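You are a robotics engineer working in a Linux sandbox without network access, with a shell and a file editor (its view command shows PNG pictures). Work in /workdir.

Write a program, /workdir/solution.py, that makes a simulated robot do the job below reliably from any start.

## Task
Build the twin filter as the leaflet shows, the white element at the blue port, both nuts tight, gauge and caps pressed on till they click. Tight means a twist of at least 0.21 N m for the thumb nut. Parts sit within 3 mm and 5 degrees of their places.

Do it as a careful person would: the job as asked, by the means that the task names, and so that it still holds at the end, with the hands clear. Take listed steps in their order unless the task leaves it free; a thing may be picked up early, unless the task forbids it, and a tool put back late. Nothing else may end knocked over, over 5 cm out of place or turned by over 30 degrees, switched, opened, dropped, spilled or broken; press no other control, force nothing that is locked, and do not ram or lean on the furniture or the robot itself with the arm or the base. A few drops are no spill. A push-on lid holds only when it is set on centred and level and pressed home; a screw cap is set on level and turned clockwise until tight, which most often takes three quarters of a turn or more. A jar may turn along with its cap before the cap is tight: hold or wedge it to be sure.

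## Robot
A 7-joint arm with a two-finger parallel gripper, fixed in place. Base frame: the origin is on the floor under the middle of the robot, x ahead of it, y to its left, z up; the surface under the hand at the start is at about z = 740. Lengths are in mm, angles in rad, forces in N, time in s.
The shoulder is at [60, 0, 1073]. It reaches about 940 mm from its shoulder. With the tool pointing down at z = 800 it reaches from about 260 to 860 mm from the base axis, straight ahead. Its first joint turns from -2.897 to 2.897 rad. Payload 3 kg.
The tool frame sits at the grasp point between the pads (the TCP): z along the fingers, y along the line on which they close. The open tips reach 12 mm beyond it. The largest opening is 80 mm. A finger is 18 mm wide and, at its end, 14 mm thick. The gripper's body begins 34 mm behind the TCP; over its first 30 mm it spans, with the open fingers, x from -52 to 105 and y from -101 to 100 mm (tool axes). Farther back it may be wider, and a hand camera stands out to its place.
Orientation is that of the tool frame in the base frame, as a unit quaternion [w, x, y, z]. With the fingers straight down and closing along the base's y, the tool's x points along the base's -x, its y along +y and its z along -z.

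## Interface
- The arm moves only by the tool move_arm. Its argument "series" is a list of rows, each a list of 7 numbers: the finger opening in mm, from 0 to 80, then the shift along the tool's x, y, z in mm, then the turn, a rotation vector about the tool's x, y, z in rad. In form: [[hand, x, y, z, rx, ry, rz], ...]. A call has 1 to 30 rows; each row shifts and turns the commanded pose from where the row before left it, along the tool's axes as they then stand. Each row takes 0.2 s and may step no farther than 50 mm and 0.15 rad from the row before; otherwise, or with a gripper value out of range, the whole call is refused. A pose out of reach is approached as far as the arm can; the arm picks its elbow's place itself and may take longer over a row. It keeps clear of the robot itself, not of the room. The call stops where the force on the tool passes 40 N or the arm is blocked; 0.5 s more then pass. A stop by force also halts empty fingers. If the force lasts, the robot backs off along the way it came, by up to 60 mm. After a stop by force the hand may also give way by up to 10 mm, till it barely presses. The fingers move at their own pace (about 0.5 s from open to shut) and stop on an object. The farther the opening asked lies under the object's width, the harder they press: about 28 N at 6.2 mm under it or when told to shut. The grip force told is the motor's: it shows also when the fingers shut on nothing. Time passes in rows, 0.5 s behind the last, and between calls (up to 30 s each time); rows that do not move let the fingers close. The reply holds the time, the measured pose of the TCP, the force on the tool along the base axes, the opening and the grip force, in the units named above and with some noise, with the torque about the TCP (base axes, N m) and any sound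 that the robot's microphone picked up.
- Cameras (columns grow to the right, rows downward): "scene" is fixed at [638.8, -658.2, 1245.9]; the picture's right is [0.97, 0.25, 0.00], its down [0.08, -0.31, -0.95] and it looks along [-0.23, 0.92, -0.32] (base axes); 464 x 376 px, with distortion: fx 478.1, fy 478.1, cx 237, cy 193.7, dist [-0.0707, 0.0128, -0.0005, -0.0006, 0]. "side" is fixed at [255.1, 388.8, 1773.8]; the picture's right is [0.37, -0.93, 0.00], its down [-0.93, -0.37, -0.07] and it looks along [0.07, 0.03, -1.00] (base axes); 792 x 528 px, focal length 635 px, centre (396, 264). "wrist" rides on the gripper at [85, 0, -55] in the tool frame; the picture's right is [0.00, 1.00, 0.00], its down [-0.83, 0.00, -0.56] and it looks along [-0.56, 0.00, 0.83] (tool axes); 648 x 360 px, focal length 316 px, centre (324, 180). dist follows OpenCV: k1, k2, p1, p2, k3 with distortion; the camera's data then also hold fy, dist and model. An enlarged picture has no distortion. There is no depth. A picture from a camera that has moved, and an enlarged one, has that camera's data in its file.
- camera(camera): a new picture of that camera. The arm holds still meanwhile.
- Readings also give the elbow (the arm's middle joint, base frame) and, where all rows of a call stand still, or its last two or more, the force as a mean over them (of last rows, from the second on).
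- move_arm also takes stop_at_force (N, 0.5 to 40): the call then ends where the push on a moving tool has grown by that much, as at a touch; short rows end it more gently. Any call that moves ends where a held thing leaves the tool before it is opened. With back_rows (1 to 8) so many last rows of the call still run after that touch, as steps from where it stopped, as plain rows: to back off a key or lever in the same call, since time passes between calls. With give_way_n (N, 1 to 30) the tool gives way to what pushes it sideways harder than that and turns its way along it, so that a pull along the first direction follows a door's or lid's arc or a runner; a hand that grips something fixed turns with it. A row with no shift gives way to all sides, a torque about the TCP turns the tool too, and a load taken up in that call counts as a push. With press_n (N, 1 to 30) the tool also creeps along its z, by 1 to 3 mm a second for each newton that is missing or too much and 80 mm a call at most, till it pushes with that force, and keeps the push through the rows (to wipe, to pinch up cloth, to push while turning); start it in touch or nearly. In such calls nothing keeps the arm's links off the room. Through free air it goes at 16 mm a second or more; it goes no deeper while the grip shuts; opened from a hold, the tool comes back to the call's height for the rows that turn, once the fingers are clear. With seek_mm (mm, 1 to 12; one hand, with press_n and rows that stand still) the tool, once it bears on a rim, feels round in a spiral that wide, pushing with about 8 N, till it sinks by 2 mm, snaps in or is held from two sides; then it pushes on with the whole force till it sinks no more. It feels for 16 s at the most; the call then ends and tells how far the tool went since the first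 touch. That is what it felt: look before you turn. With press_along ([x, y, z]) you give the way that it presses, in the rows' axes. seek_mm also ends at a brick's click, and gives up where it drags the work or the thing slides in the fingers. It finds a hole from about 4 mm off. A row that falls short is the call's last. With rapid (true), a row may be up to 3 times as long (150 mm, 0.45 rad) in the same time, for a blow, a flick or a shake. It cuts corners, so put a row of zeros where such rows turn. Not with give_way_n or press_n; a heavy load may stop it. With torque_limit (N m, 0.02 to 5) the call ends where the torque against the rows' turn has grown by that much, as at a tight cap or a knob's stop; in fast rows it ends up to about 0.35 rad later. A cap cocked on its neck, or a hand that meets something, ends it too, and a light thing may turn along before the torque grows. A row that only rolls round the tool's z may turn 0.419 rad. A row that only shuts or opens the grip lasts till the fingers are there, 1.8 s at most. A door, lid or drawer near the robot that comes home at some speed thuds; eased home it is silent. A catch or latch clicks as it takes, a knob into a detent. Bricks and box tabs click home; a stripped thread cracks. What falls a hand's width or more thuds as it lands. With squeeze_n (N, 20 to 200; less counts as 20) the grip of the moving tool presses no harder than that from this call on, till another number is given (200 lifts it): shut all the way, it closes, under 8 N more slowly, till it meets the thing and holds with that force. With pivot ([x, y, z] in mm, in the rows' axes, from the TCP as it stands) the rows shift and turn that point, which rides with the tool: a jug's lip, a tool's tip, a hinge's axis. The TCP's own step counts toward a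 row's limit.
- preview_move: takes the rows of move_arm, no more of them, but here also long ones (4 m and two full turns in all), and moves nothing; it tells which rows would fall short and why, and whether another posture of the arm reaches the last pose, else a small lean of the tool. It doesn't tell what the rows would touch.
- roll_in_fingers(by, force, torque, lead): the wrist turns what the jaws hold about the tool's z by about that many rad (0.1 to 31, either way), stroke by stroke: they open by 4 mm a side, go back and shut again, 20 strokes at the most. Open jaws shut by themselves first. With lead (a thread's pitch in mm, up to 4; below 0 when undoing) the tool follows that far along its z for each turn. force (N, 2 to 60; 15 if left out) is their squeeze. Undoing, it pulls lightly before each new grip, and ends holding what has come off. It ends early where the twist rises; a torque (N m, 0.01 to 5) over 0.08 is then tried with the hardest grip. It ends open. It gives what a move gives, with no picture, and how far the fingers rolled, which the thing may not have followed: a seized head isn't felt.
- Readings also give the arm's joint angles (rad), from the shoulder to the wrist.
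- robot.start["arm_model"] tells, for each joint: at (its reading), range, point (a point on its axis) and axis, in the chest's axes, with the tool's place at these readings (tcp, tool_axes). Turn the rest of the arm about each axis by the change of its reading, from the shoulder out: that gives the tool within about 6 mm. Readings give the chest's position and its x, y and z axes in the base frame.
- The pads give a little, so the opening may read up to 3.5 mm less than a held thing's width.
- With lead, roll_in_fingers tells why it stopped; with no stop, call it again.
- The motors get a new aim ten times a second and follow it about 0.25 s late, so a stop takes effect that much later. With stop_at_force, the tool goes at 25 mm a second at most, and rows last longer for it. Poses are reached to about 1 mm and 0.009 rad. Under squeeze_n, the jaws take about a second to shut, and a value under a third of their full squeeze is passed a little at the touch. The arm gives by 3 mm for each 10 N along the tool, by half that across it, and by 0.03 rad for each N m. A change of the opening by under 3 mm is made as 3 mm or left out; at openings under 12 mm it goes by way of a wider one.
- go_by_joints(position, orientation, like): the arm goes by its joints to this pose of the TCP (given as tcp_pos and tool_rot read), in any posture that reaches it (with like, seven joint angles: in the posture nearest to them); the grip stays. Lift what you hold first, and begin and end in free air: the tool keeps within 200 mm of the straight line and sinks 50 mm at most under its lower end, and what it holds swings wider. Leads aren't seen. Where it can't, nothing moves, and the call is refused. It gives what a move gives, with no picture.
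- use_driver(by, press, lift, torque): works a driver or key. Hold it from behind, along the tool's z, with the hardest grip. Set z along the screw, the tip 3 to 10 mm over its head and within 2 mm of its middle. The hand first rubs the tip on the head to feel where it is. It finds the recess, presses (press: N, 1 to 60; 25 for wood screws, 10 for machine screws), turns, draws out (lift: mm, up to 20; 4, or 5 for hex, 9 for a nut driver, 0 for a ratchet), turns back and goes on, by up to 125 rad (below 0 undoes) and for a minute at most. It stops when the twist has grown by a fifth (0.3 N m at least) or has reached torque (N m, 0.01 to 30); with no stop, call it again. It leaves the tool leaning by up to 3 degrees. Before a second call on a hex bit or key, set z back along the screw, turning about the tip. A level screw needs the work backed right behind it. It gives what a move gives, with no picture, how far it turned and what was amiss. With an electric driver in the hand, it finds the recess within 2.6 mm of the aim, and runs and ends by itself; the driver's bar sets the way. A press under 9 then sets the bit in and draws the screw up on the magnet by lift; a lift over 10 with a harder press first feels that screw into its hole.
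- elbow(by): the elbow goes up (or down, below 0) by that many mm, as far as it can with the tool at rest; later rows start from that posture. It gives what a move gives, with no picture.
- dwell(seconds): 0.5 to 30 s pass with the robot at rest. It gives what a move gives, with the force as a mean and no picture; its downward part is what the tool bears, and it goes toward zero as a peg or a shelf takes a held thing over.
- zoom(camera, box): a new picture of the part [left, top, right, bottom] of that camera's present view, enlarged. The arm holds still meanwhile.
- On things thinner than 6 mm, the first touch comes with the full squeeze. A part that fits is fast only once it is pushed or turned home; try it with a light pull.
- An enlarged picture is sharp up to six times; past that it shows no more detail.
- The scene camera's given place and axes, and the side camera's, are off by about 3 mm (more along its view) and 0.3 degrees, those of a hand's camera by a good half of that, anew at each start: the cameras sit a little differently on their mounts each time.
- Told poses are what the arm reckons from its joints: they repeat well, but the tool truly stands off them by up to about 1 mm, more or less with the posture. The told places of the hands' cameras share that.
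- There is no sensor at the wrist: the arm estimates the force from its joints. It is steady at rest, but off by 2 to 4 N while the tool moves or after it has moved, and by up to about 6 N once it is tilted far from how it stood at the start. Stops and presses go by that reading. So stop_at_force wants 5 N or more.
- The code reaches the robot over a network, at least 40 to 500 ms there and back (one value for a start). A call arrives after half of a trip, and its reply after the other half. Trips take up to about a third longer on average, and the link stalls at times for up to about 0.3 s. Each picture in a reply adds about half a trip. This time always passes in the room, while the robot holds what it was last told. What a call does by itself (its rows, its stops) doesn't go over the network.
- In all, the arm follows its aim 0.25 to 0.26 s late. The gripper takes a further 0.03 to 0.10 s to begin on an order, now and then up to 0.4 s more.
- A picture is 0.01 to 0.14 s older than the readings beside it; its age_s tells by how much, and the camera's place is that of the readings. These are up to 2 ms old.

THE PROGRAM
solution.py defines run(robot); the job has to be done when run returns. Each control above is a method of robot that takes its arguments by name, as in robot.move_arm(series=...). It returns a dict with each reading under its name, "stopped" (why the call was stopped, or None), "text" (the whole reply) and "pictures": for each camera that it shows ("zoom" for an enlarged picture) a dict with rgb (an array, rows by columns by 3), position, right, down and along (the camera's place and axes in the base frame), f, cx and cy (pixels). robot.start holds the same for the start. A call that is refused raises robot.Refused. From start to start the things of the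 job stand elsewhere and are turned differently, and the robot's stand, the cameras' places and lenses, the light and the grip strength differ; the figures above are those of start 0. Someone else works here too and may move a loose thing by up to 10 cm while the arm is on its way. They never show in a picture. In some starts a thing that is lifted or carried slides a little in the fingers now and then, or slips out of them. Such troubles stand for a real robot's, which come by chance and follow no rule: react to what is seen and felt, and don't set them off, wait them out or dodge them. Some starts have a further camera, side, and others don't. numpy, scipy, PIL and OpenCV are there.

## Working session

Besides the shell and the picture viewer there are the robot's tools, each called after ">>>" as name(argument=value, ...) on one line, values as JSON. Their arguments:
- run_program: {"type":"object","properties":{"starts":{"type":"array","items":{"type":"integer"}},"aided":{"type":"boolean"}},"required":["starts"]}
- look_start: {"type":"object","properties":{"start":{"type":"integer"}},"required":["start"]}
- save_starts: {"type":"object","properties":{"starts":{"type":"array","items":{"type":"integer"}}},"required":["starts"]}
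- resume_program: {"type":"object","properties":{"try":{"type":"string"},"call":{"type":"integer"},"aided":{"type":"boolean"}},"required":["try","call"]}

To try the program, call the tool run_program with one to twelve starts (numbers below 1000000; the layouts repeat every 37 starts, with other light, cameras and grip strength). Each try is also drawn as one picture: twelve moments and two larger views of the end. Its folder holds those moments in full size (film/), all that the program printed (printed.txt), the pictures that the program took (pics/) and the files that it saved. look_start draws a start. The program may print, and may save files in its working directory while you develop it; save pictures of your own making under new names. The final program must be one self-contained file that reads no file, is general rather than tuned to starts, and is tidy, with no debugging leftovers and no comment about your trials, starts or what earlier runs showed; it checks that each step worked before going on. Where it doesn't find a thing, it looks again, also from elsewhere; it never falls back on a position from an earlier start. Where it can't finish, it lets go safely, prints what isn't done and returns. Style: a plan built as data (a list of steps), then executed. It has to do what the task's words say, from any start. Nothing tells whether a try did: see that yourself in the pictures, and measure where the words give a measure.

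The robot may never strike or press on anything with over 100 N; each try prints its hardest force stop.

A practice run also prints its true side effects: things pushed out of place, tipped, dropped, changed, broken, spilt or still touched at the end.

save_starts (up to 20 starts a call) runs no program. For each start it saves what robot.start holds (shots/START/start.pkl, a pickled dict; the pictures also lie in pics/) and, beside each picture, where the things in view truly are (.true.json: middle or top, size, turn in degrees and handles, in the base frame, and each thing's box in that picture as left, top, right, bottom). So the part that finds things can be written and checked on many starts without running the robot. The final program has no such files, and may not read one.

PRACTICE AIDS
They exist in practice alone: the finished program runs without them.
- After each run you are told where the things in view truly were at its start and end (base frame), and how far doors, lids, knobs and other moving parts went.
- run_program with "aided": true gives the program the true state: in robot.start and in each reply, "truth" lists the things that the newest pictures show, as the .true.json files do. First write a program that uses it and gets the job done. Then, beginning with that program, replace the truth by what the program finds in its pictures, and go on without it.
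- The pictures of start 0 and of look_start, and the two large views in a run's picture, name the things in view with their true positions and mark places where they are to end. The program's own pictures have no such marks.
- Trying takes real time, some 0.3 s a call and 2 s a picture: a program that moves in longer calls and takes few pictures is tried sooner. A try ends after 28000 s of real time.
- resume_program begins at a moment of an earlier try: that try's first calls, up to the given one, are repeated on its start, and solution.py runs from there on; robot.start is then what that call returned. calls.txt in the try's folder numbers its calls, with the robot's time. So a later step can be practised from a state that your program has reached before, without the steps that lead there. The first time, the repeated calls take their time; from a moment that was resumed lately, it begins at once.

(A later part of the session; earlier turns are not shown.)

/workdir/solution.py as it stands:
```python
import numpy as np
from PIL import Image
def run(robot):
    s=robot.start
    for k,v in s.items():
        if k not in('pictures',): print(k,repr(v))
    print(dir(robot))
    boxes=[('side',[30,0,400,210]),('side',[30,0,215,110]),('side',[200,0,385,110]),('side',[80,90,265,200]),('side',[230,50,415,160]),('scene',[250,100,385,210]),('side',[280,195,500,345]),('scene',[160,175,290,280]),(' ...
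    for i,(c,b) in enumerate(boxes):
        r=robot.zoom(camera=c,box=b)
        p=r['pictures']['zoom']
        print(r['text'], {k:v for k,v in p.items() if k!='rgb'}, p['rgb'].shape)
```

View /tmp/a.png

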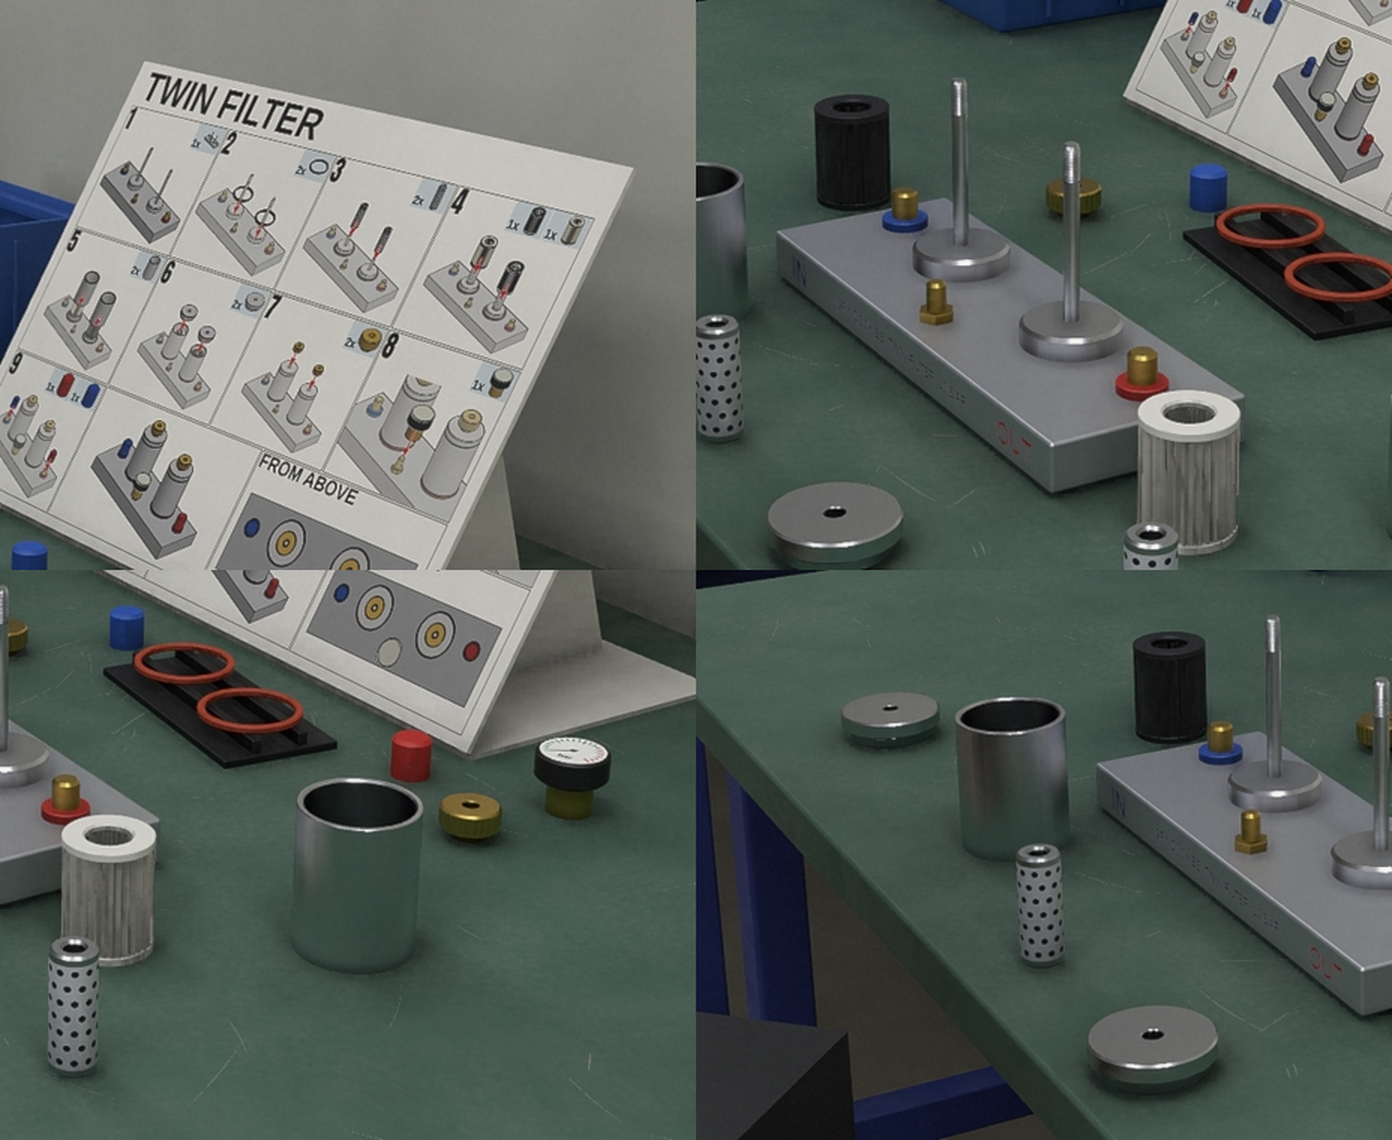

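View /tmp/b.png

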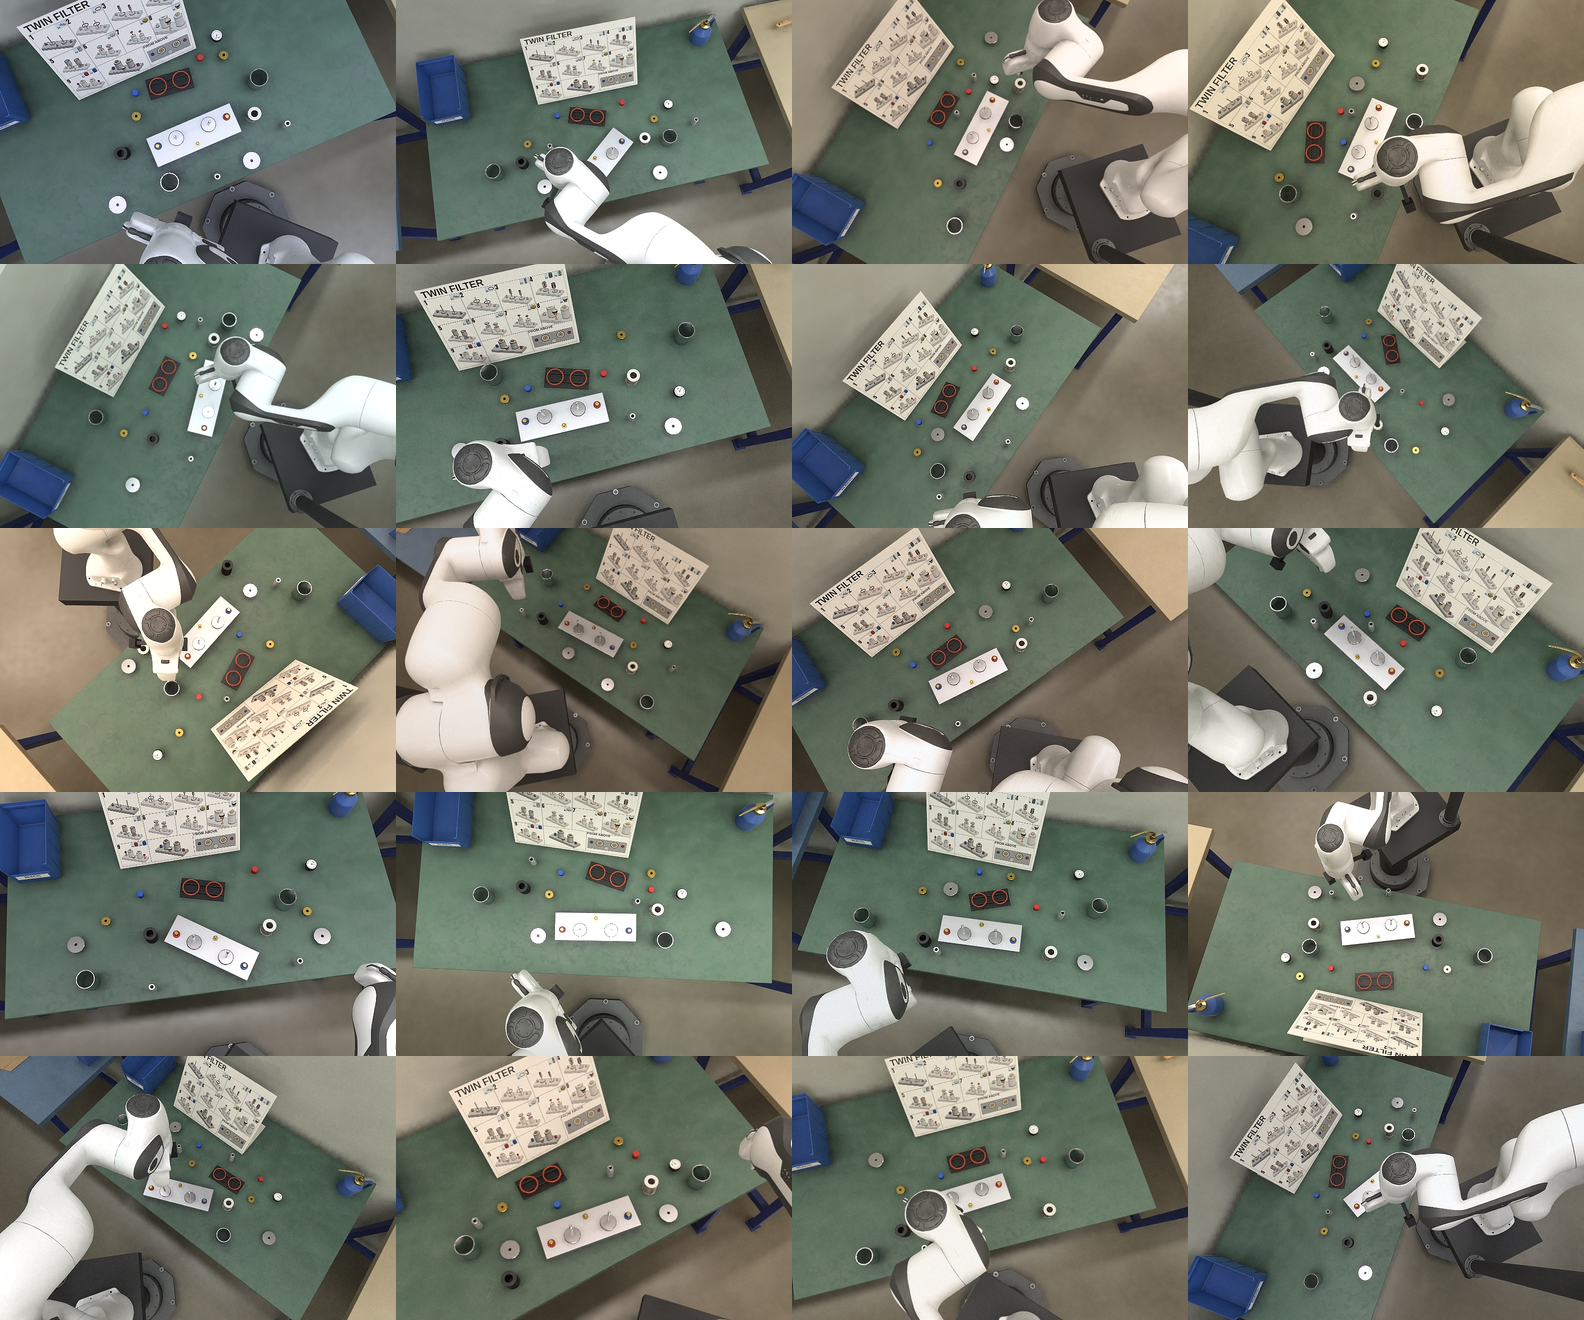

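```bash
cd /workdir; cat > /tmp/t.py <<'E'
import pickle,json,glob,numpy as np
for i in range(20):
    s=pickle.load(open(f'shots/{i}/start.pkl','rb'))
    th={}
    for f in glob.glob(f'shots/{i}/pics/*.true.json'):
        for t in json.load(open(f))['things']:
            th[(t['name'],tuple(t['centre']))]=t
    m=[t for t in th.values() if t['name']=='filter manifold'][0]
    P=np.array([t['centre'][:2] for t in th.values()])
    r=np.linalg.norm(P-[60,0],axis=1); az=np.degrees(np.arctan2(P[:,1],P[:,0]-60))
    D=np.linalg.norm(P[:,None]-P[None],axis=2)+np.eye(len(P))*999
    w=s['pictures']['wrist']
    print(i,len(th),m['centre'],m['yaw'],m['foot_top_z'],m['size'],'r %.0f %.0f az %.0f %.0f mind %.0f'%(r.min(),r.max(),az.min(),az.max(),D.min()),w['rgb'].shape,w['f'],[k for k in w if k not in('rgb','position','right','down','along','f','cx','cy','age_s')], np.round(np.array(w['position'])-s['tcp_pos'],1),w['along'])
    if i<3: print({t['name']:t['size'] for t in th.values()})
print(s.keys())
S={}
for i in range(20):
    for f in glob.glob(f'shots/{i}/pics/*.true.json'):
        for t in json.load(open(f))['things']:
            S.setdefault(t['name'],set()).add((tuple(t['size']),t['tilt']))
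print(S)
E
python3 /tmp/t.py; python3 -c "
from PIL import Image
import pickle
W=Image.new('RGB',(432*4,240*5))
for i in range(20):
    s=pickle.load(open(f'/workdir/shots/{i}/start.pkl','rb'))
    W.paste(Image.fromarray(s['pictures']['wrist']['rgb']).resize((432,240),Image.LANCZOS),((i%4)*432,(i//4)*240))
W.save('/tmp/b.png')
"
```

```text
0 16 [310.0, 423.0, 802.0] -45.0 [740.0, 863.0] [290.0, 100.0, 123.0] r 328 746 az 23 94 mind 64 (360, 648, 3) 316.2 [] [-85.1   0.5  54.6] [ 5.616e-01  4.000e-04 -8.274e-01]
{'filter manifold': [290.0, 100.0, 123.0], 'seal ring': [58.0, 58.0, 4.0], 'support core': [20.0, 20.0, 55.0], 'white filter element': [42.0, 42.0, 55.0], 'polished tube': [56.0, 56.0, 70.0], 'tube lid': [56.0, 56.0, 16.0], 'black filter element': [42.0, 42.0, 55.0], 'thumb nut': [30.0, 30.0, 17.0], 'blue port cap': [21.0, 21.0, 22.0], 'red port cap': [21.0, 21.0, 22.0], 'pressure gauge': [38.0, 38.0, 33.0]}
1 16 [284.0, 460.0, 802.0] 174.0 [740.0, 863.0] [290.0, 100.0, 123.0] r 402 780 az 23 92 mind 78 (360, 648, 3) 316.2 [] [-84.8  -0.4  54.5] [ 0.5627 -0.0011 -0.8266]
{'filter manifold': [290.0, 100.0, 123.0], 'seal ring': [58.0, 58.0, 4.0], 'support core': [20.0, 20.0, 55.0], 'white filter element': [42.0, 42.0, 55.0], 'polished tube': [56.0, 56.0, 70.0], 'tube lid': [56.0, 56.0, 16.0], 'black filter element': [42.0, 42.0, 55.0], 'thumb nut': [30.0, 30.0, 17.0], 'blue port cap': [21.0, 21.0, 22.0], 'red port cap': [21.0, 21.0, 22.0], 'pressure gauge': [38.0, 38.0, 33.0]}
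2 16 [414.0, 462.0, 802.0] -44.0 [740.0, 863.0] [290.0, 100.0, 123.0] r 467 798 az 23 87 mind 60 (360, 648, 3) 316.2 [] [-85.1  -0.4  54.4] [ 0.5629  0.0019 -0.8265]
{'filter manifold': [290.0, 100.0, 123.0], 'seal ring': [58.0, 58.0, 4.0], 'support core': [20.0, 20.0, 55.0], 'white filter element': [42.0, 42.0, 55.0], 'polished tube': [56.0, 56.0, 70.0], 'tube lid': [56.0, 56.0, 16.0], 'black filter element': [42.0, 42.0, 55.0], 'thumb nut': [30.0, 30.0, 17.0], 'blue port cap': [21.0, 21.0, 22.0], 'red port cap': [21.0, 21.0, 22.0], 'pressure gauge': [38.0, 38.0, 33.0]}
3 16 [274.0, 387.0, 802.0] -45.0 [740.0, 863.0] [290.0, 100.0, 123.0] r 302 747 az 18 91 mind 44 (360, 648, 3) 316.2 [] [-85.7  -0.2  54.5] [ 5.614e-01  6.000e-04 -8.275e-01]
4 16 [326.0, 384.0, 802.0] 148.0 [740.0, 863.0] [290.0, 100.0, 123.0] r 463 875 az 15 87 mind 76 (360, 648, 3) 316.2 [] [-85.4   0.5  54.6] [ 0.5626  0.0016 -0.8268]
5 16 [524.0, 137.0, 802.0] -91.0 [740.0, 863.0] [290.0, 100.0, 123.0] r 404 732 az -30 48 mind 79 (360, 648, 3) 316.2 [] [-85.3  -0.5  54.5] [ 5.623e-01  2.000e-04 -8.270e-01]
6 16 [478.0, 440.0, 802.0] -43.0 [740.0, 863.0] [290.0, 100.0, 123.0] r 444 879 az 19 82 mind 78 (360, 648, 3) 316.2 [] [-85.   -0.4  54.6] [ 5.619e-01  6.000e-04 -8.272e-01]
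7 16 [358.0, 379.0, 802.0] -43.0 [740.0, 863.0] [290.0, 100.0, 123.0] r 392 755 az 5 81 mind 76 (360, 648, 3) 316.2 [] [-85.6   0.4  54.2] [ 5.614e-01 -3.000e-04 -8.276e-01]
8 16 [387.0, -253.0, 802.0] -131.0 [740.0, 863.0] [290.0, 100.0, 123.0] r 341 729 az -85 0 mind 78 (360, 648, 3) 316.2 [] [-85.1   0.5  54.6] [ 0.5623  0.     -0.8269]
9 16 [326.0, 439.0, 802.0] 140.0 [740.0, 863.0] [290.0, 100.0, 123.0] r 355 762 az 12 92 mind 78 (360, 648, 3) 316.2 [] [-85.8   0.7  54.1] [ 0.5614  0.0034 -0.8275]
10 16 [326.0, 372.0, 802.0] -53.0 [740.0, 863.0] [290.0, 100.0, 123.0] r 383 736 az 10 95 mind 62 (360, 648, 3) 316.2 [] [-85.2   0.6  54.4] [ 0.5647 -0.0009 -0.8253]
11 16 [466.0, -41.0, 802.0] -90.0 [740.0, 863.0] [290.0, 100.0, 123.0] r 246 691 az -40 41 mind 58 (360, 648, 3) 316.2 [] [-85.9  -0.4  54.4] [ 5.630e-01  5.000e-04 -8.265e-01]
12 16 [354.0, 451.0, 802.0] 102.0 [740.0, 863.0] [290.0, 100.0, 123.0] r 467 808 az 19 92 mind 79 (360, 648, 3) 316.2 [] [-85.2   0.7  54.4] [ 0.5628 -0.0016 -0.8266]
13 16 [376.0, 481.0, 802.0] 136.0 [740.0, 863.0] [290.0, 100.0, 123.0] r 539 864 az 14 83 mind 59 (360, 648, 3) 316.2 [] [-84.4  -0.2  54.6] [ 5.628e-01 -2.000e-04 -8.267e-01]
14 16 [425.0, 414.0, 802.0] 137.0 [740.0, 863.0] [290.0, 100.0, 123.0] r 491 888 az 11 85 mind 63 (360, 648, 3) 316.2 [] [-85.2   0.5  54.6] [ 0.562   0.0009 -0.8272]
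15 16 [368.0, 421.0, 802.0] 153.0 [740.0, 863.0] [290.0, 100.0, 123.0] r 369 776 az 18 88 mind 77 (360, 648, 3) 316.2 [] [-85.4   0.1  54.8] [ 5.616e-01 -2.000e-04 -8.274e-01]
16 16 [357.0, 440.0, 802.0] 157.0 [740.0, 863.0] [290.0, 100.0, 123.0] r 507 833 az 17 84 mind 78 (360, 648, 3) 316.2 [] [-84.8  -0.1  54.5] [ 5.628e-01  7.000e-04 -8.265e-01]
17 16 [299.0, 419.0, 802.0] 127.0 [740.0, 863.0] [290.0, 100.0, 123.0] r 405 749 az 17 87 mind 74 (360, 648, 3) 316.2 [] [-84.7  -0.1  54.6] [ 5.634e-01  6.000e-04 -8.261e-01]
18 16 [351.0, 396.0, 802.0] -42.0 [740.0, 863.0] [290.0, 100.0, 123.0] r 394 800 az 13 95 mind 59 (360, 648, 3) 316.2 [] [-84.7  -0.1  54.6] [ 0.5617  0.0018 -0.8274]
19 16 [300.0, 392.0, 802.0] 105.0 [740.0, 863.0] [290.0, 100.0, 123.0] r 420 772 az 12 96 mind 63 (360, 648, 3) 316.2 [] [-85.4   0.4  54.4] [ 5.633e-01  2.000e-04 -8.263e-01]
dict_keys(['stopped', 'text', 't', 'tcp_pos', 'tool_rot', 'wrist_force', 'ft_torque', 'finger_gap', 'grasp_force', 'joint angles', 'elbow', 'chest position', 'chest axes', 'pictures', 'arm_model'])
{'filter manifold': {((290.0, 100.0, 123.0), 0)}, 'seal ring': {((58.0, 58.0, 4.0), 0)}, 'support core': {((20.0, 20.0, 55.0), 0)}, 'white filter element': {((42.0, 42.0, 55.0), 0)}, 'polished tube': {((56.0, 56.0, 70.0), 0)}, 'tube lid': {((56.0, 56.0, 16.0), 0)}, 'black filter element': {((42.0, 42.0, 55.0), 0)}, 'thumb nut': {((30.0, 30.0, 17.0), 0)}, 'blue port cap': {((21.0, 21.0, 22.0), 0)}, 'red port cap': {((21.0, 21.0, 22.0), 0)}, 'pressure gauge': {((38.0, 38.0, 33.0), 0)}}
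```

View /tmp/b.png

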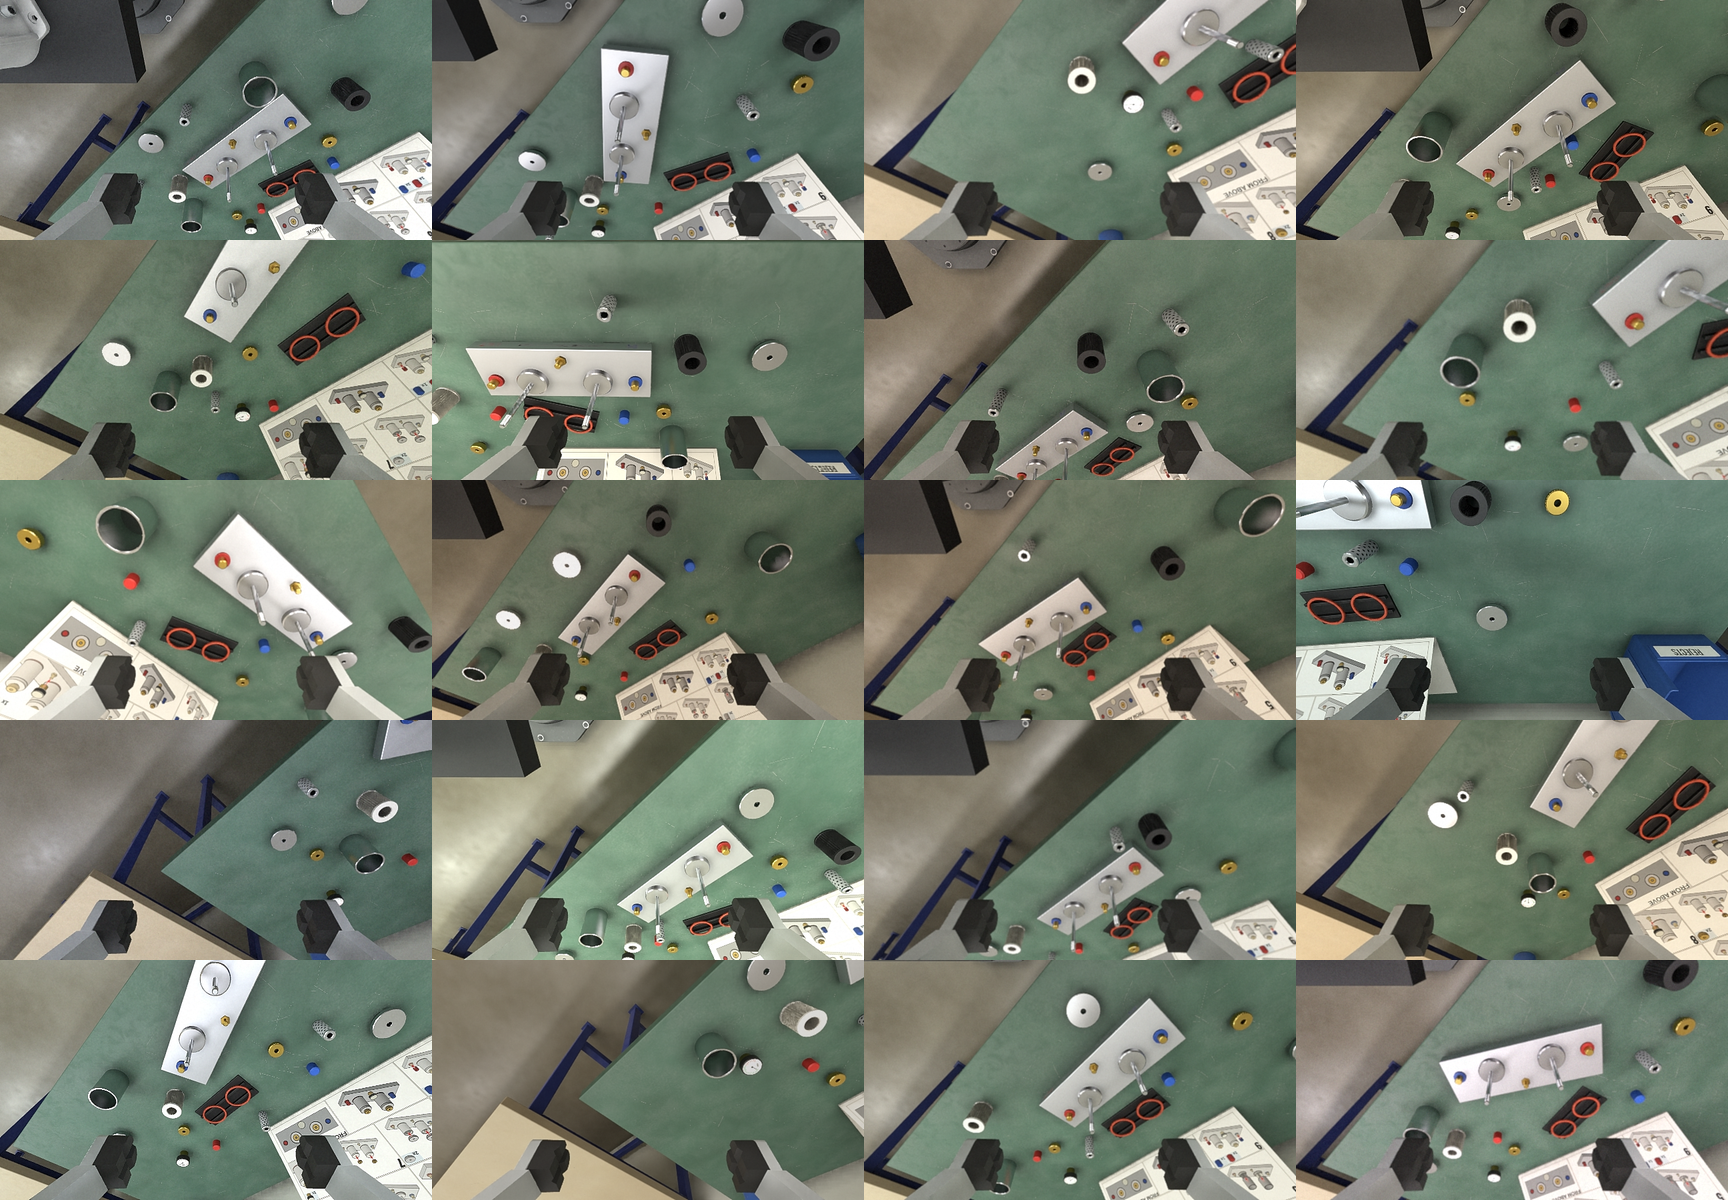

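```bash
mkdir -p /workdir/dev; cd /workdir; cat > dev/base.py <<'E'
import numpy as np, time, pickle
from scipy.spatial.transform import Rotation as Rot
np.set_printoptions(precision=2,suppress=True,linewidth=200)
def qmat(q): return Rot.from_quat([q[1],q[2],q[3],q[0]]).as_matrix()
def down(yaw,tilt=0.0):
    """tool pointing down, camera side (tool x) toward azimuth yaw; tilt>0 tips the camera up toward looking flatter"""
    x=np.array([np.cos(yaw),np.sin(yaw),0]); z=np.array([0,0,-1.]); y=np.cross(z,x)
    return np.stack([x,y,z],1)@Rot.from_rotvec([0,tilt,0]).as_matrix()
class Arm:
    def __init__(s,robot):
        s.r=robot; s.grip=80; s.take(robot.start)
    def take(s,rep):
        s.rep=rep
        if 'tcp_pos' in rep:
            s.p=np.array(rep['tcp_pos'],float); s.R=qmat(rep['tool_rot'])
        return rep
    def rows(s,way,step=40,turn=0.14):
        p,R=s.p,s.R; out=[]
        for p1,R1 in way:
            p1=np.array(p1,float)
            rv=Rot.from_matrix(R.T@R1).as_rotvec()
            n=int(max(1,np.ceil(np.linalg.norm(p1-p)/step),np.ceil(np.linalg.norm(rv)/turn)))
            d=(p1-p)/n
            for i in range(n):
                out.append([s.grip,*(R.T@d),*(rv/n)]); R=R@Rot.from_rotvec(rv/n).as_matrix()
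            p=p1
        return [[float(v) for v in r] for r in out]
    def go(s,*way,step=40,**kw):
        rows=s.rows(way,step)
        for i in range(0,len(rows),30):
            rep=s.take(s.r.move_arm(series=rows[i:i+30],**kw))
            if rep['stopped']: break
        return rep
    def hand(s,g,n=1,**kw):
        s.grip=g
        return s.take(s.r.move_arm(series=[[g,0,0,0,0,0,0]]*n,**kw))
    def show(s,tag=''):
        r=s.rep
        print(tag,'t',r.get('t'),'p',s.p,'F',r.get('wrist_force'),'T',r.get('ft_torque'),'gap',r.get('finger_gap'),'gf',r.get('grasp_force'),'stop',r['stopped'],list(r.get('pictures',{})))
def proj(c,P):
    d=np.array(P,float)-c['position']; z=d@c['along']
    return np.stack([c['cx']+c['f']*(d@c['right'])/z,c['cy']+c['f']*(d@c['down'])/z],-1)
E
cat > dev/e1.py <<'E'
def run(robot):
    a=Arm(robot)
    T={}
    for t in robot.start['truth']: T.setdefault(t['name'],[]).append(t)
    t0=time.time()
    r=a.go((a.p+[10,0,0],a.R)); print(r['text']); a.show(); print(time.time()-t0)
    t0=time.time()
    r=robot.camera(camera='wrist'); print(r['text'],r.keys()); print(time.time()-t0)
    cam=r['pictures']['wrist']
    def look(P,yaw,tilt,dist,half):
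        R=down(yaw,tilt)
        al=R@np.array([-0.562,0,0.827])
        p=np.array(P)-al*dist-R@np.array([85,0,-55])
        a.go(([*a.p[:2],max(a.p[2],950)],a.R),([*p[:2],max(p[2],950)],R),(p,R)); a.show('look')
        print(p)
        h=half*316/dist
        t0=time.time()
        r=robot.zoom(camera='wrist',box=[324-h*1.8,180-h,324+h*1.8,180+h]); print(time.time()-t0)
    m=np.array(T['filter manifold'][0]['centre'])
    look([*m[:2],765],np.radians(225),-0.597*0+0.0,300,100)
    for n in ['seal ring','support core','white filter element','polished tube','tube lid','thumb nut','blue port cap','pressure gauge']:
        c=np.array(T[n][0]['centre'])
        look(c,np.arctan2(c[1],c[0]-60)+np.pi,0.0,260,45 if n!='seal ring' else 70)
    r=robot.preview_move(series=[[80,-300,0,0,0,0,0]]); print(r)
    r=robot.dwell(seconds=1); print(r['text'])
E
cat dev/base.py dev/e1.py > solution.py
```

```text
(no output)
```

>>> run_program(starts=[0], aided=true)

```text
start 0: the program ran to its end; ended at 28 s after 22 calls; force stops 0; side effects: none; picture: runs/003_start0/film.png
truly, at the start (base frame, mm): filter manifold middle [310.0, 423.0, 802.0], turned -45.0 degrees; seal ring middle [414.0, 590.0, 755.0], turned -52.0 degrees; support core middle [216.0, 308.0, 767.0], turned -69.0 degrees; white filter element middle [439.0, 272.0, 767.0], turned -27.0 degrees; polished tube middle [148.0, 436.0, 775.0], turned -123.0 degrees; tube lid middle [16.0, 565.0, 748.0], turned 36.0 degrees; seal ring middle [462.0, 529.0, 755.0], turned -52.0 degrees; support core middle [449.0, 166.0, 767.0], turned 115.0 degrees; black filter element middle [172.0, 610.0, 767.0], turned 28.0 degrees; polished tube middle [547.0, 301.0, 775.0], turned 160.0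 degrees; tube lid middle [302.0, 222.0, 748.0], turned 88.0 degrees; thumb nut middle [298.0, 618.0, 749.0], turned -25.0 degrees; blue port cap middle [367.0, 650.0, 751.0], turned 63.0 degrees; thumb nut middle [589.0, 430.0, 749.0], turned -79.0 degrees; red port cap middle [553.0, 498.0, 751.0], turned 36.0 degrees; pressure gauge middle [636.0, 474.0, 756.0], turned -23.0 degrees
truly, at the end (base frame, mm): filter manifold middle [310.0, 423.0, 802.0], turned -45.0 degrees; seal ring middle [414.0, 590.0, 755.0], turned -52.0 degrees; support core middle [216.0, 308.0, 767.0], turned -69.0 degrees; white filter element middle [439.0, 272.0, 767.0], turned -27.0 degrees; polished tube middle [148.0, 436.0, 775.0], turned -123.0 degrees; tube lid middle [16.0, 565.0, 748.0], turned 36.0 degrees; seal ring middle [462.0, 529.0, 755.0], turned -52.0 degrees; support core middle [449.0, 166.0, 767.0], turned 115.0 degrees; black filter element middle [172.0, 610.0, 767.0], turned 28.0 degrees; polished tube middle [547.0, 301.0, 775.0], turned 160.0 degrees; tube lid middle [302.0, 222.0, 748.0], turned 88.0 degrees; thumb nut middle [298.0, 618.0, 749.0], turned -25.0 degrees; blue port cap middle [367.0, 650.0, 751.0], turned 63.0 degrees; thumb nut middle [589.0, 430.0, 749.0], turned -79.0 degrees; red port cap middle [553.0, 498.0, 751.0], turned 36.0 degrees; pressure gauge middle [636.0, 474.0, 756.0], turned -23.0 degrees
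0, 755.0], 'size': [58.0, 58.0, 4.0], 'yaw': -52.0, 'tilt': 0, 'foot_top_z': [753.0, 757.0]}, {'name': 'support core', 'centre': [216.0, 308.0, 767.0], 'size': [20.0, 20.0, 55.0], 'yaw': -69.0, 'tilt': 0, 'foot_top_z': [740.0, 795.0]}, {'name': 'white filter element', 'centre': [439.0, 272.0, 767.0], 'size': [42.0, 42.0, 55.0], 'yaw': -27.0, 'tilt': 0, 'foot_top_z': [740.0, 795.0]}, {'name': 'polished tube', 'centre': [148.0, 436.0, 775.0], 'size': [56.0, 56.0, 70.0], 'yaw': -123.0, 'tilt': 0, 'foot_top_z': [740.0, 810.0]}, {'name': 'tube lid', 'centre': [16.0, 565.0, 748.0], 'size': [56.0, 56.0, 16.0], 'yaw': 36.0, 'tilt': 0, 'foot_top_z': [740.0, 756.0]}, {'name': 'seal ring', 'centre': [462.0, 529.0, 755.0], 'size': [58.0, 58.0, 4.0], 'yaw': -52.0, 'tilt': 0, 'foot_top_z': [753.0, 757.0]}, {'name': 'support core', 'centre': [449.0, 166.0, 767.0], 'size': [20.0, 20.0, 55.0], 'yaw': 115.0, 'tilt': 0, 'foot_top_z': [740.0, 795.0]}, {'name': 'black filter element', 'centre': [172.0, 610.0, 767.0], 'size': [42.0, 42.0, 55.0], 'yaw': 28.0, 'tilt': 0, 'foot_top_z': [740.0, 795.0]}, {'name': 'polished tube', 'centre': [547.0, 301.0, 775.0], 'size': [56.0, 56.0, 70.0], 'yaw': 160.0, 'tilt': 0, 'foot_top_z': [740.0, 810.0]}, {'name': 'tube lid', 'centre': [302.0, 222.0, 748.0], 'size': [56.0, 56.0, 16.0], 'yaw': 88.0, 'tilt': 0, 'foot_top_z': [740.0, 756.0]}, {'name': 'thumb nut', 'centre': [298.0, 618.0, 749.0], 'size': [30.0, 30.0, 17.0], 'yaw': -25.0, 'tilt': 0, 'foot_top_z': [740.0, 757.0]}, {'name': 'blue port cap', 'centre': [367.0, 650.0, 751.0], 'size': [21.0, 21.0, 22.0], 'yaw': 63.0, 'tilt': 0, 'foot_top_z': [740.0, 762.0]}, {'name': 'thumb nut', 'centre': [589.0, 430.0, 749.0], 'size': [30.0, 30.0, 17.0], 'yaw': -79.0, 'tilt': 0, 'foot_top_z': [740.0, 757.0]}, {'name':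 'red port cap', 'centre': [553.0, 498.0, 751.0], 'size': [21.0, 21.0, 22.0], 'yaw': 36.0, 'tilt': 0, 'foot_top_z': [740.0, 762.0]}, {'name': 'pressure gauge', 'centre': [636.0, 474.0, 756.0], 'size': [38.0, 38.0, 33.0], 'yaw': -23.0, 'tilt': 0, 'foot_top_z': [740.0, 773.0]}], 'pictures': {}}
t: 28.2
tcp_pos: [588.6, 436.1, 916.1]
tool_rot: [0.001, -0.339, 0.941, 0.0]
wrist_force: [-0.9, 0.8, 2.2]
mean force: [-0.98, 0.78, 2.23]
ft_torque: [-0.18, -0.43, -0.14]
finger_gap: 80.0
grasp_force: 0.1
joint angles: [1.316, 0.749, -0.775, 1.618, 0.592, 1.023, -0.335]
elbow: [181.1, 235.1, 1264.0]
chest position: [-0.1, -0.0, 1072.9]
chest axes: [[1.0, 0.0, 0.0], [0.0, 1.0, 0.0], [0.0, 0.0, 1.0]]
```

```bash
cd /workdir; ls runs/*/ ; ls runs/003*/pics; cat runs/003*/printed.txt | cut -c1-700;  cat runs/003*/calls.txt | cut -c1-200
```

```text
runs/002_start0/:
calls.txt
film
film.png
pics
printed.txt
solution.py

runs/003_start0/:
calls.txt
film
film.png
pics
printed.txt
solution.py
000_scene.json
000_scene.png
000_side.json
000_side.png
000_wrist.json
000_wrist.png
002_wrist.json
002_wrist.png
004_zoom.json
004_zoom.png
007_zoom.json
007_zoom.png
009_zoom.json
009_zoom.png
012_zoom.json
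012_zoom.png
014_zoom.json
014_zoom.png
017_zoom.json
017_zoom.png
019_zoom.json
019_zoom.png
022_zoom.json
022_zoom.png
024_zoom.json
024_zoom.png
t: 0.8
tcp_pos: [89.4, 366.5, 1054.4]
tool_rot: [-0.001, -0.001, 1.0, -0.001]
wrist_force: [-2.6, 1.4, 0.1]
ft_torque: [-0.3, -0.46, 0.01]
finger_gap: 80.0
grasp_force: 0.0
joint angles: [1.271, -0.553, 0.209, 2.646, 0.127, 1.045, 1.382]
elbow: [15.2, -87.9, 1384.0]
joints allow a turn about the tool's z of: [1.047, -5.934]
chest position: [-0.1, -0.0, 1072.9]
chest axes: [[1.0, 0.0, 0.0], [0.0, 1.0, 0.0], [0.0, 0.0, 1.0]]
 t 0.8 p [  89.4  366.5 1054.4] F [-2.6, 1.4, 0.1] T [-0.3, -0.46, 0.01] gap 80.0 gf 0.0 stop None []
0.5165596008300781
taken dict_keys(['stopped', 'text', 'taken', 'truth', 'pictures'])
0.6689088344573975
look t 3.4 p [251.5 363.9 958.6] F [-1.0, 0.7, 1.3] T [-0.15, -0.4, -0.07] gap 80.0 gf 0.0 stop None []
[250.89 363.89 958.1 ]
0.7491097450256348
look t 6.0 p [383.5 537.4 914.2] F [-1.2, 1.3, 0.7] T [-0.25, -0.36, 0.07] gap 80.0 gf 0.0 stop None []
[382.55 537.59 915.02]
0.8669478893280029
look t 9.3 p [188.6 253.2 927.2] F [0.0, 0.8, 2.1] T [-0.11, -0.31, 0.02] gap 80.0 gf 0.1 stop None []
[188.38 253.47 927.02]
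0.631807804107666
look t 11.8 p [388.8 236.2 926.8] F [1.3, 2.0, 0.9] T [-0.27, -0.08, 0.03] gap 80.0 gf 0.1 stop None []
[389.34 236.36 927.02]
0.8190228939056396
look t 14.8 p [135.5 376.  935.2] F [-0.6, 0.6, 2.8] T [-0.18, -0.27, 0.1] gap 80.0 gf 0.1 stop None []
[135.91 376.09 935.02]
0.6025569438934326
look t 17.3 p [ 21.3 503.7 907.5] F [-2.4, 2.2, 1.7] T [-0.24, -0.42, 0.05] gap 80.0 gf 0.1 stop None []
[ 20.75 504.06 908.02]
0.8471148014068604
look t 20.4 p [276.2 560.4 908. ] F [-1.5, 2.9, 2.5] T [-0.43, -0.19, 0.06] gap 80.0 gf 0.1 stop None []
[276.03 560.96 909.02]
0.6093554496765137
look t 22.5 p [341.  595.2 911. ] F [-2.2, 0.0, 1.3] T [-0.05, -0.34, -0.05] gap 80.0 gf 0.0 stop None []
[340.9  594.73 911.02]
0.7660613059997559
look t 26.2 p [588.6 436.1 916. ] F [-0.9, 0.8, 2.1] T [-0.19, -0.41, -0.15] gap 80.0 gf 0.1 stop None []
[588.81 435.16 916.02]
0.6263654232025146
{'stopped': None, 'text': 'would fall short: row 1 (row 1: the arm is stretched; short by 180.0 mm and 0.0 rad; no clear posture reaches the last pose from here)', 'would fall short': 'row 1 (row 1: the arm is stretched; short by 180.0 mm and 0.0 rad; no clear posture reaches the last pose from here)', 'truth': [{'name': 'filter manifold', 'centre': [310.0, 423.0, 802.0], 'size': [290.0, 100.0, 123.0], 'yaw': -45.0, 'tilt': 0, 'foot_top_z': [740.0, 863.0]}, {'name': 'seal ring', 'centre': [414.0, 590.0, 755.0], 'size': [58.0, 58.0, 4.0], 'yaw': -52.0, 'tilt': 0, 'foot_top_z': [753.0, 757.0]}, {'name': 'support core', 'centre': [216.0, 308.0, 767.0], 'size': [20.0, 20.0, 55.0], 'yaw': -69.0, 
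t: 28.2
tcp_pos: [588.6, 436.1, 916.1]
tool_rot: [0.001, -0.339, 0.941, 0.0]
wrist_force: [-0.9, 0.8, 2.2]
mean force: [-0.98, 0.78, 2.23]
ft_torque: [-0.18, -0.43, -0.14]
finger_gap: 80.0
grasp_force: 0.1
joint angles: [1.316, 0.749, -0.775, 1.618, 0.592, 1.023, -0.335]
elbow: [181.1, 235.1, 1264.0]
chest position: [-0.1, -0.0, 1072.9]
chest axes: [[1.0, 0.0, 0.0], [0.0, 1.0, 0.0], [0.0, 0.0, 1.0]]
1 0.8 s move_arm
2 1.0 s camera
3 3.4 s move_arm
4 3.5 s zoom
5 6.0 s move_arm
6 6.2 s zoom
7 9.3 s move_arm
8 9.5 s zoom
9 11.8 s move_arm
10 12.0 s zoom
11 14.8 s move_arm
12 15.0 s zoom
13 17.3 s move_arm
14 17.5 s zoom
15 20.4 s move_arm
16 20.6 s zoom
17 22.5 s move_arm
18 22.7 s zoom
19 26.2 s move_arm
20 26.3 s zoom
21 26.6 s preview_move
22 28.2 s dwell
```

```bash
cd /workdir; cat > dev/sheet.py <<'E'
import sys,glob
from PIL import Image, ImageDraw
def sheet(files,out,cols=2,w=None):
    ims=[Image.open(f).convert('RGB') for f in files]
    if w: ims=[im.resize((w,int(im.height*w/im.width)),Image.LANCZOS) for im in ims]
    W=max(i.width for i in ims);H=max(i.height for i in ims)
    S=Image.new('RGB',(W*cols,H*((len(ims)+cols-1)//cols)))
    for k,im in enumerate(ims):
        ImageDraw.Draw(im).text((3,3),files[k].split('/')[-1],fill=(255,255,0))
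        S.paste(im,((k%cols)*W,(k//cols)*H))
    S.save(out)
if __name__=='__main__':
    sheet(sys.argv[3:],'/tmp/a.png',int(sys.argv[1]),int(sys.argv[2]) or None)
E
python3 dev/sheet.py 2 0 runs/003*/pics/*zoom.png; cat runs/003*/pics/024_zoom.json
```

```text
{"position": [523.5, 382.6, 970.5], "right": [-0.6383, 0.7698, -0.0004], "down": [0.6356, 0.5273, 0.564], "along": [0.4344, 0.3596, -0.8258], "f": 1040.6, "cx": 324.0, "cy": 180.0, "age_s": 0.033}
```

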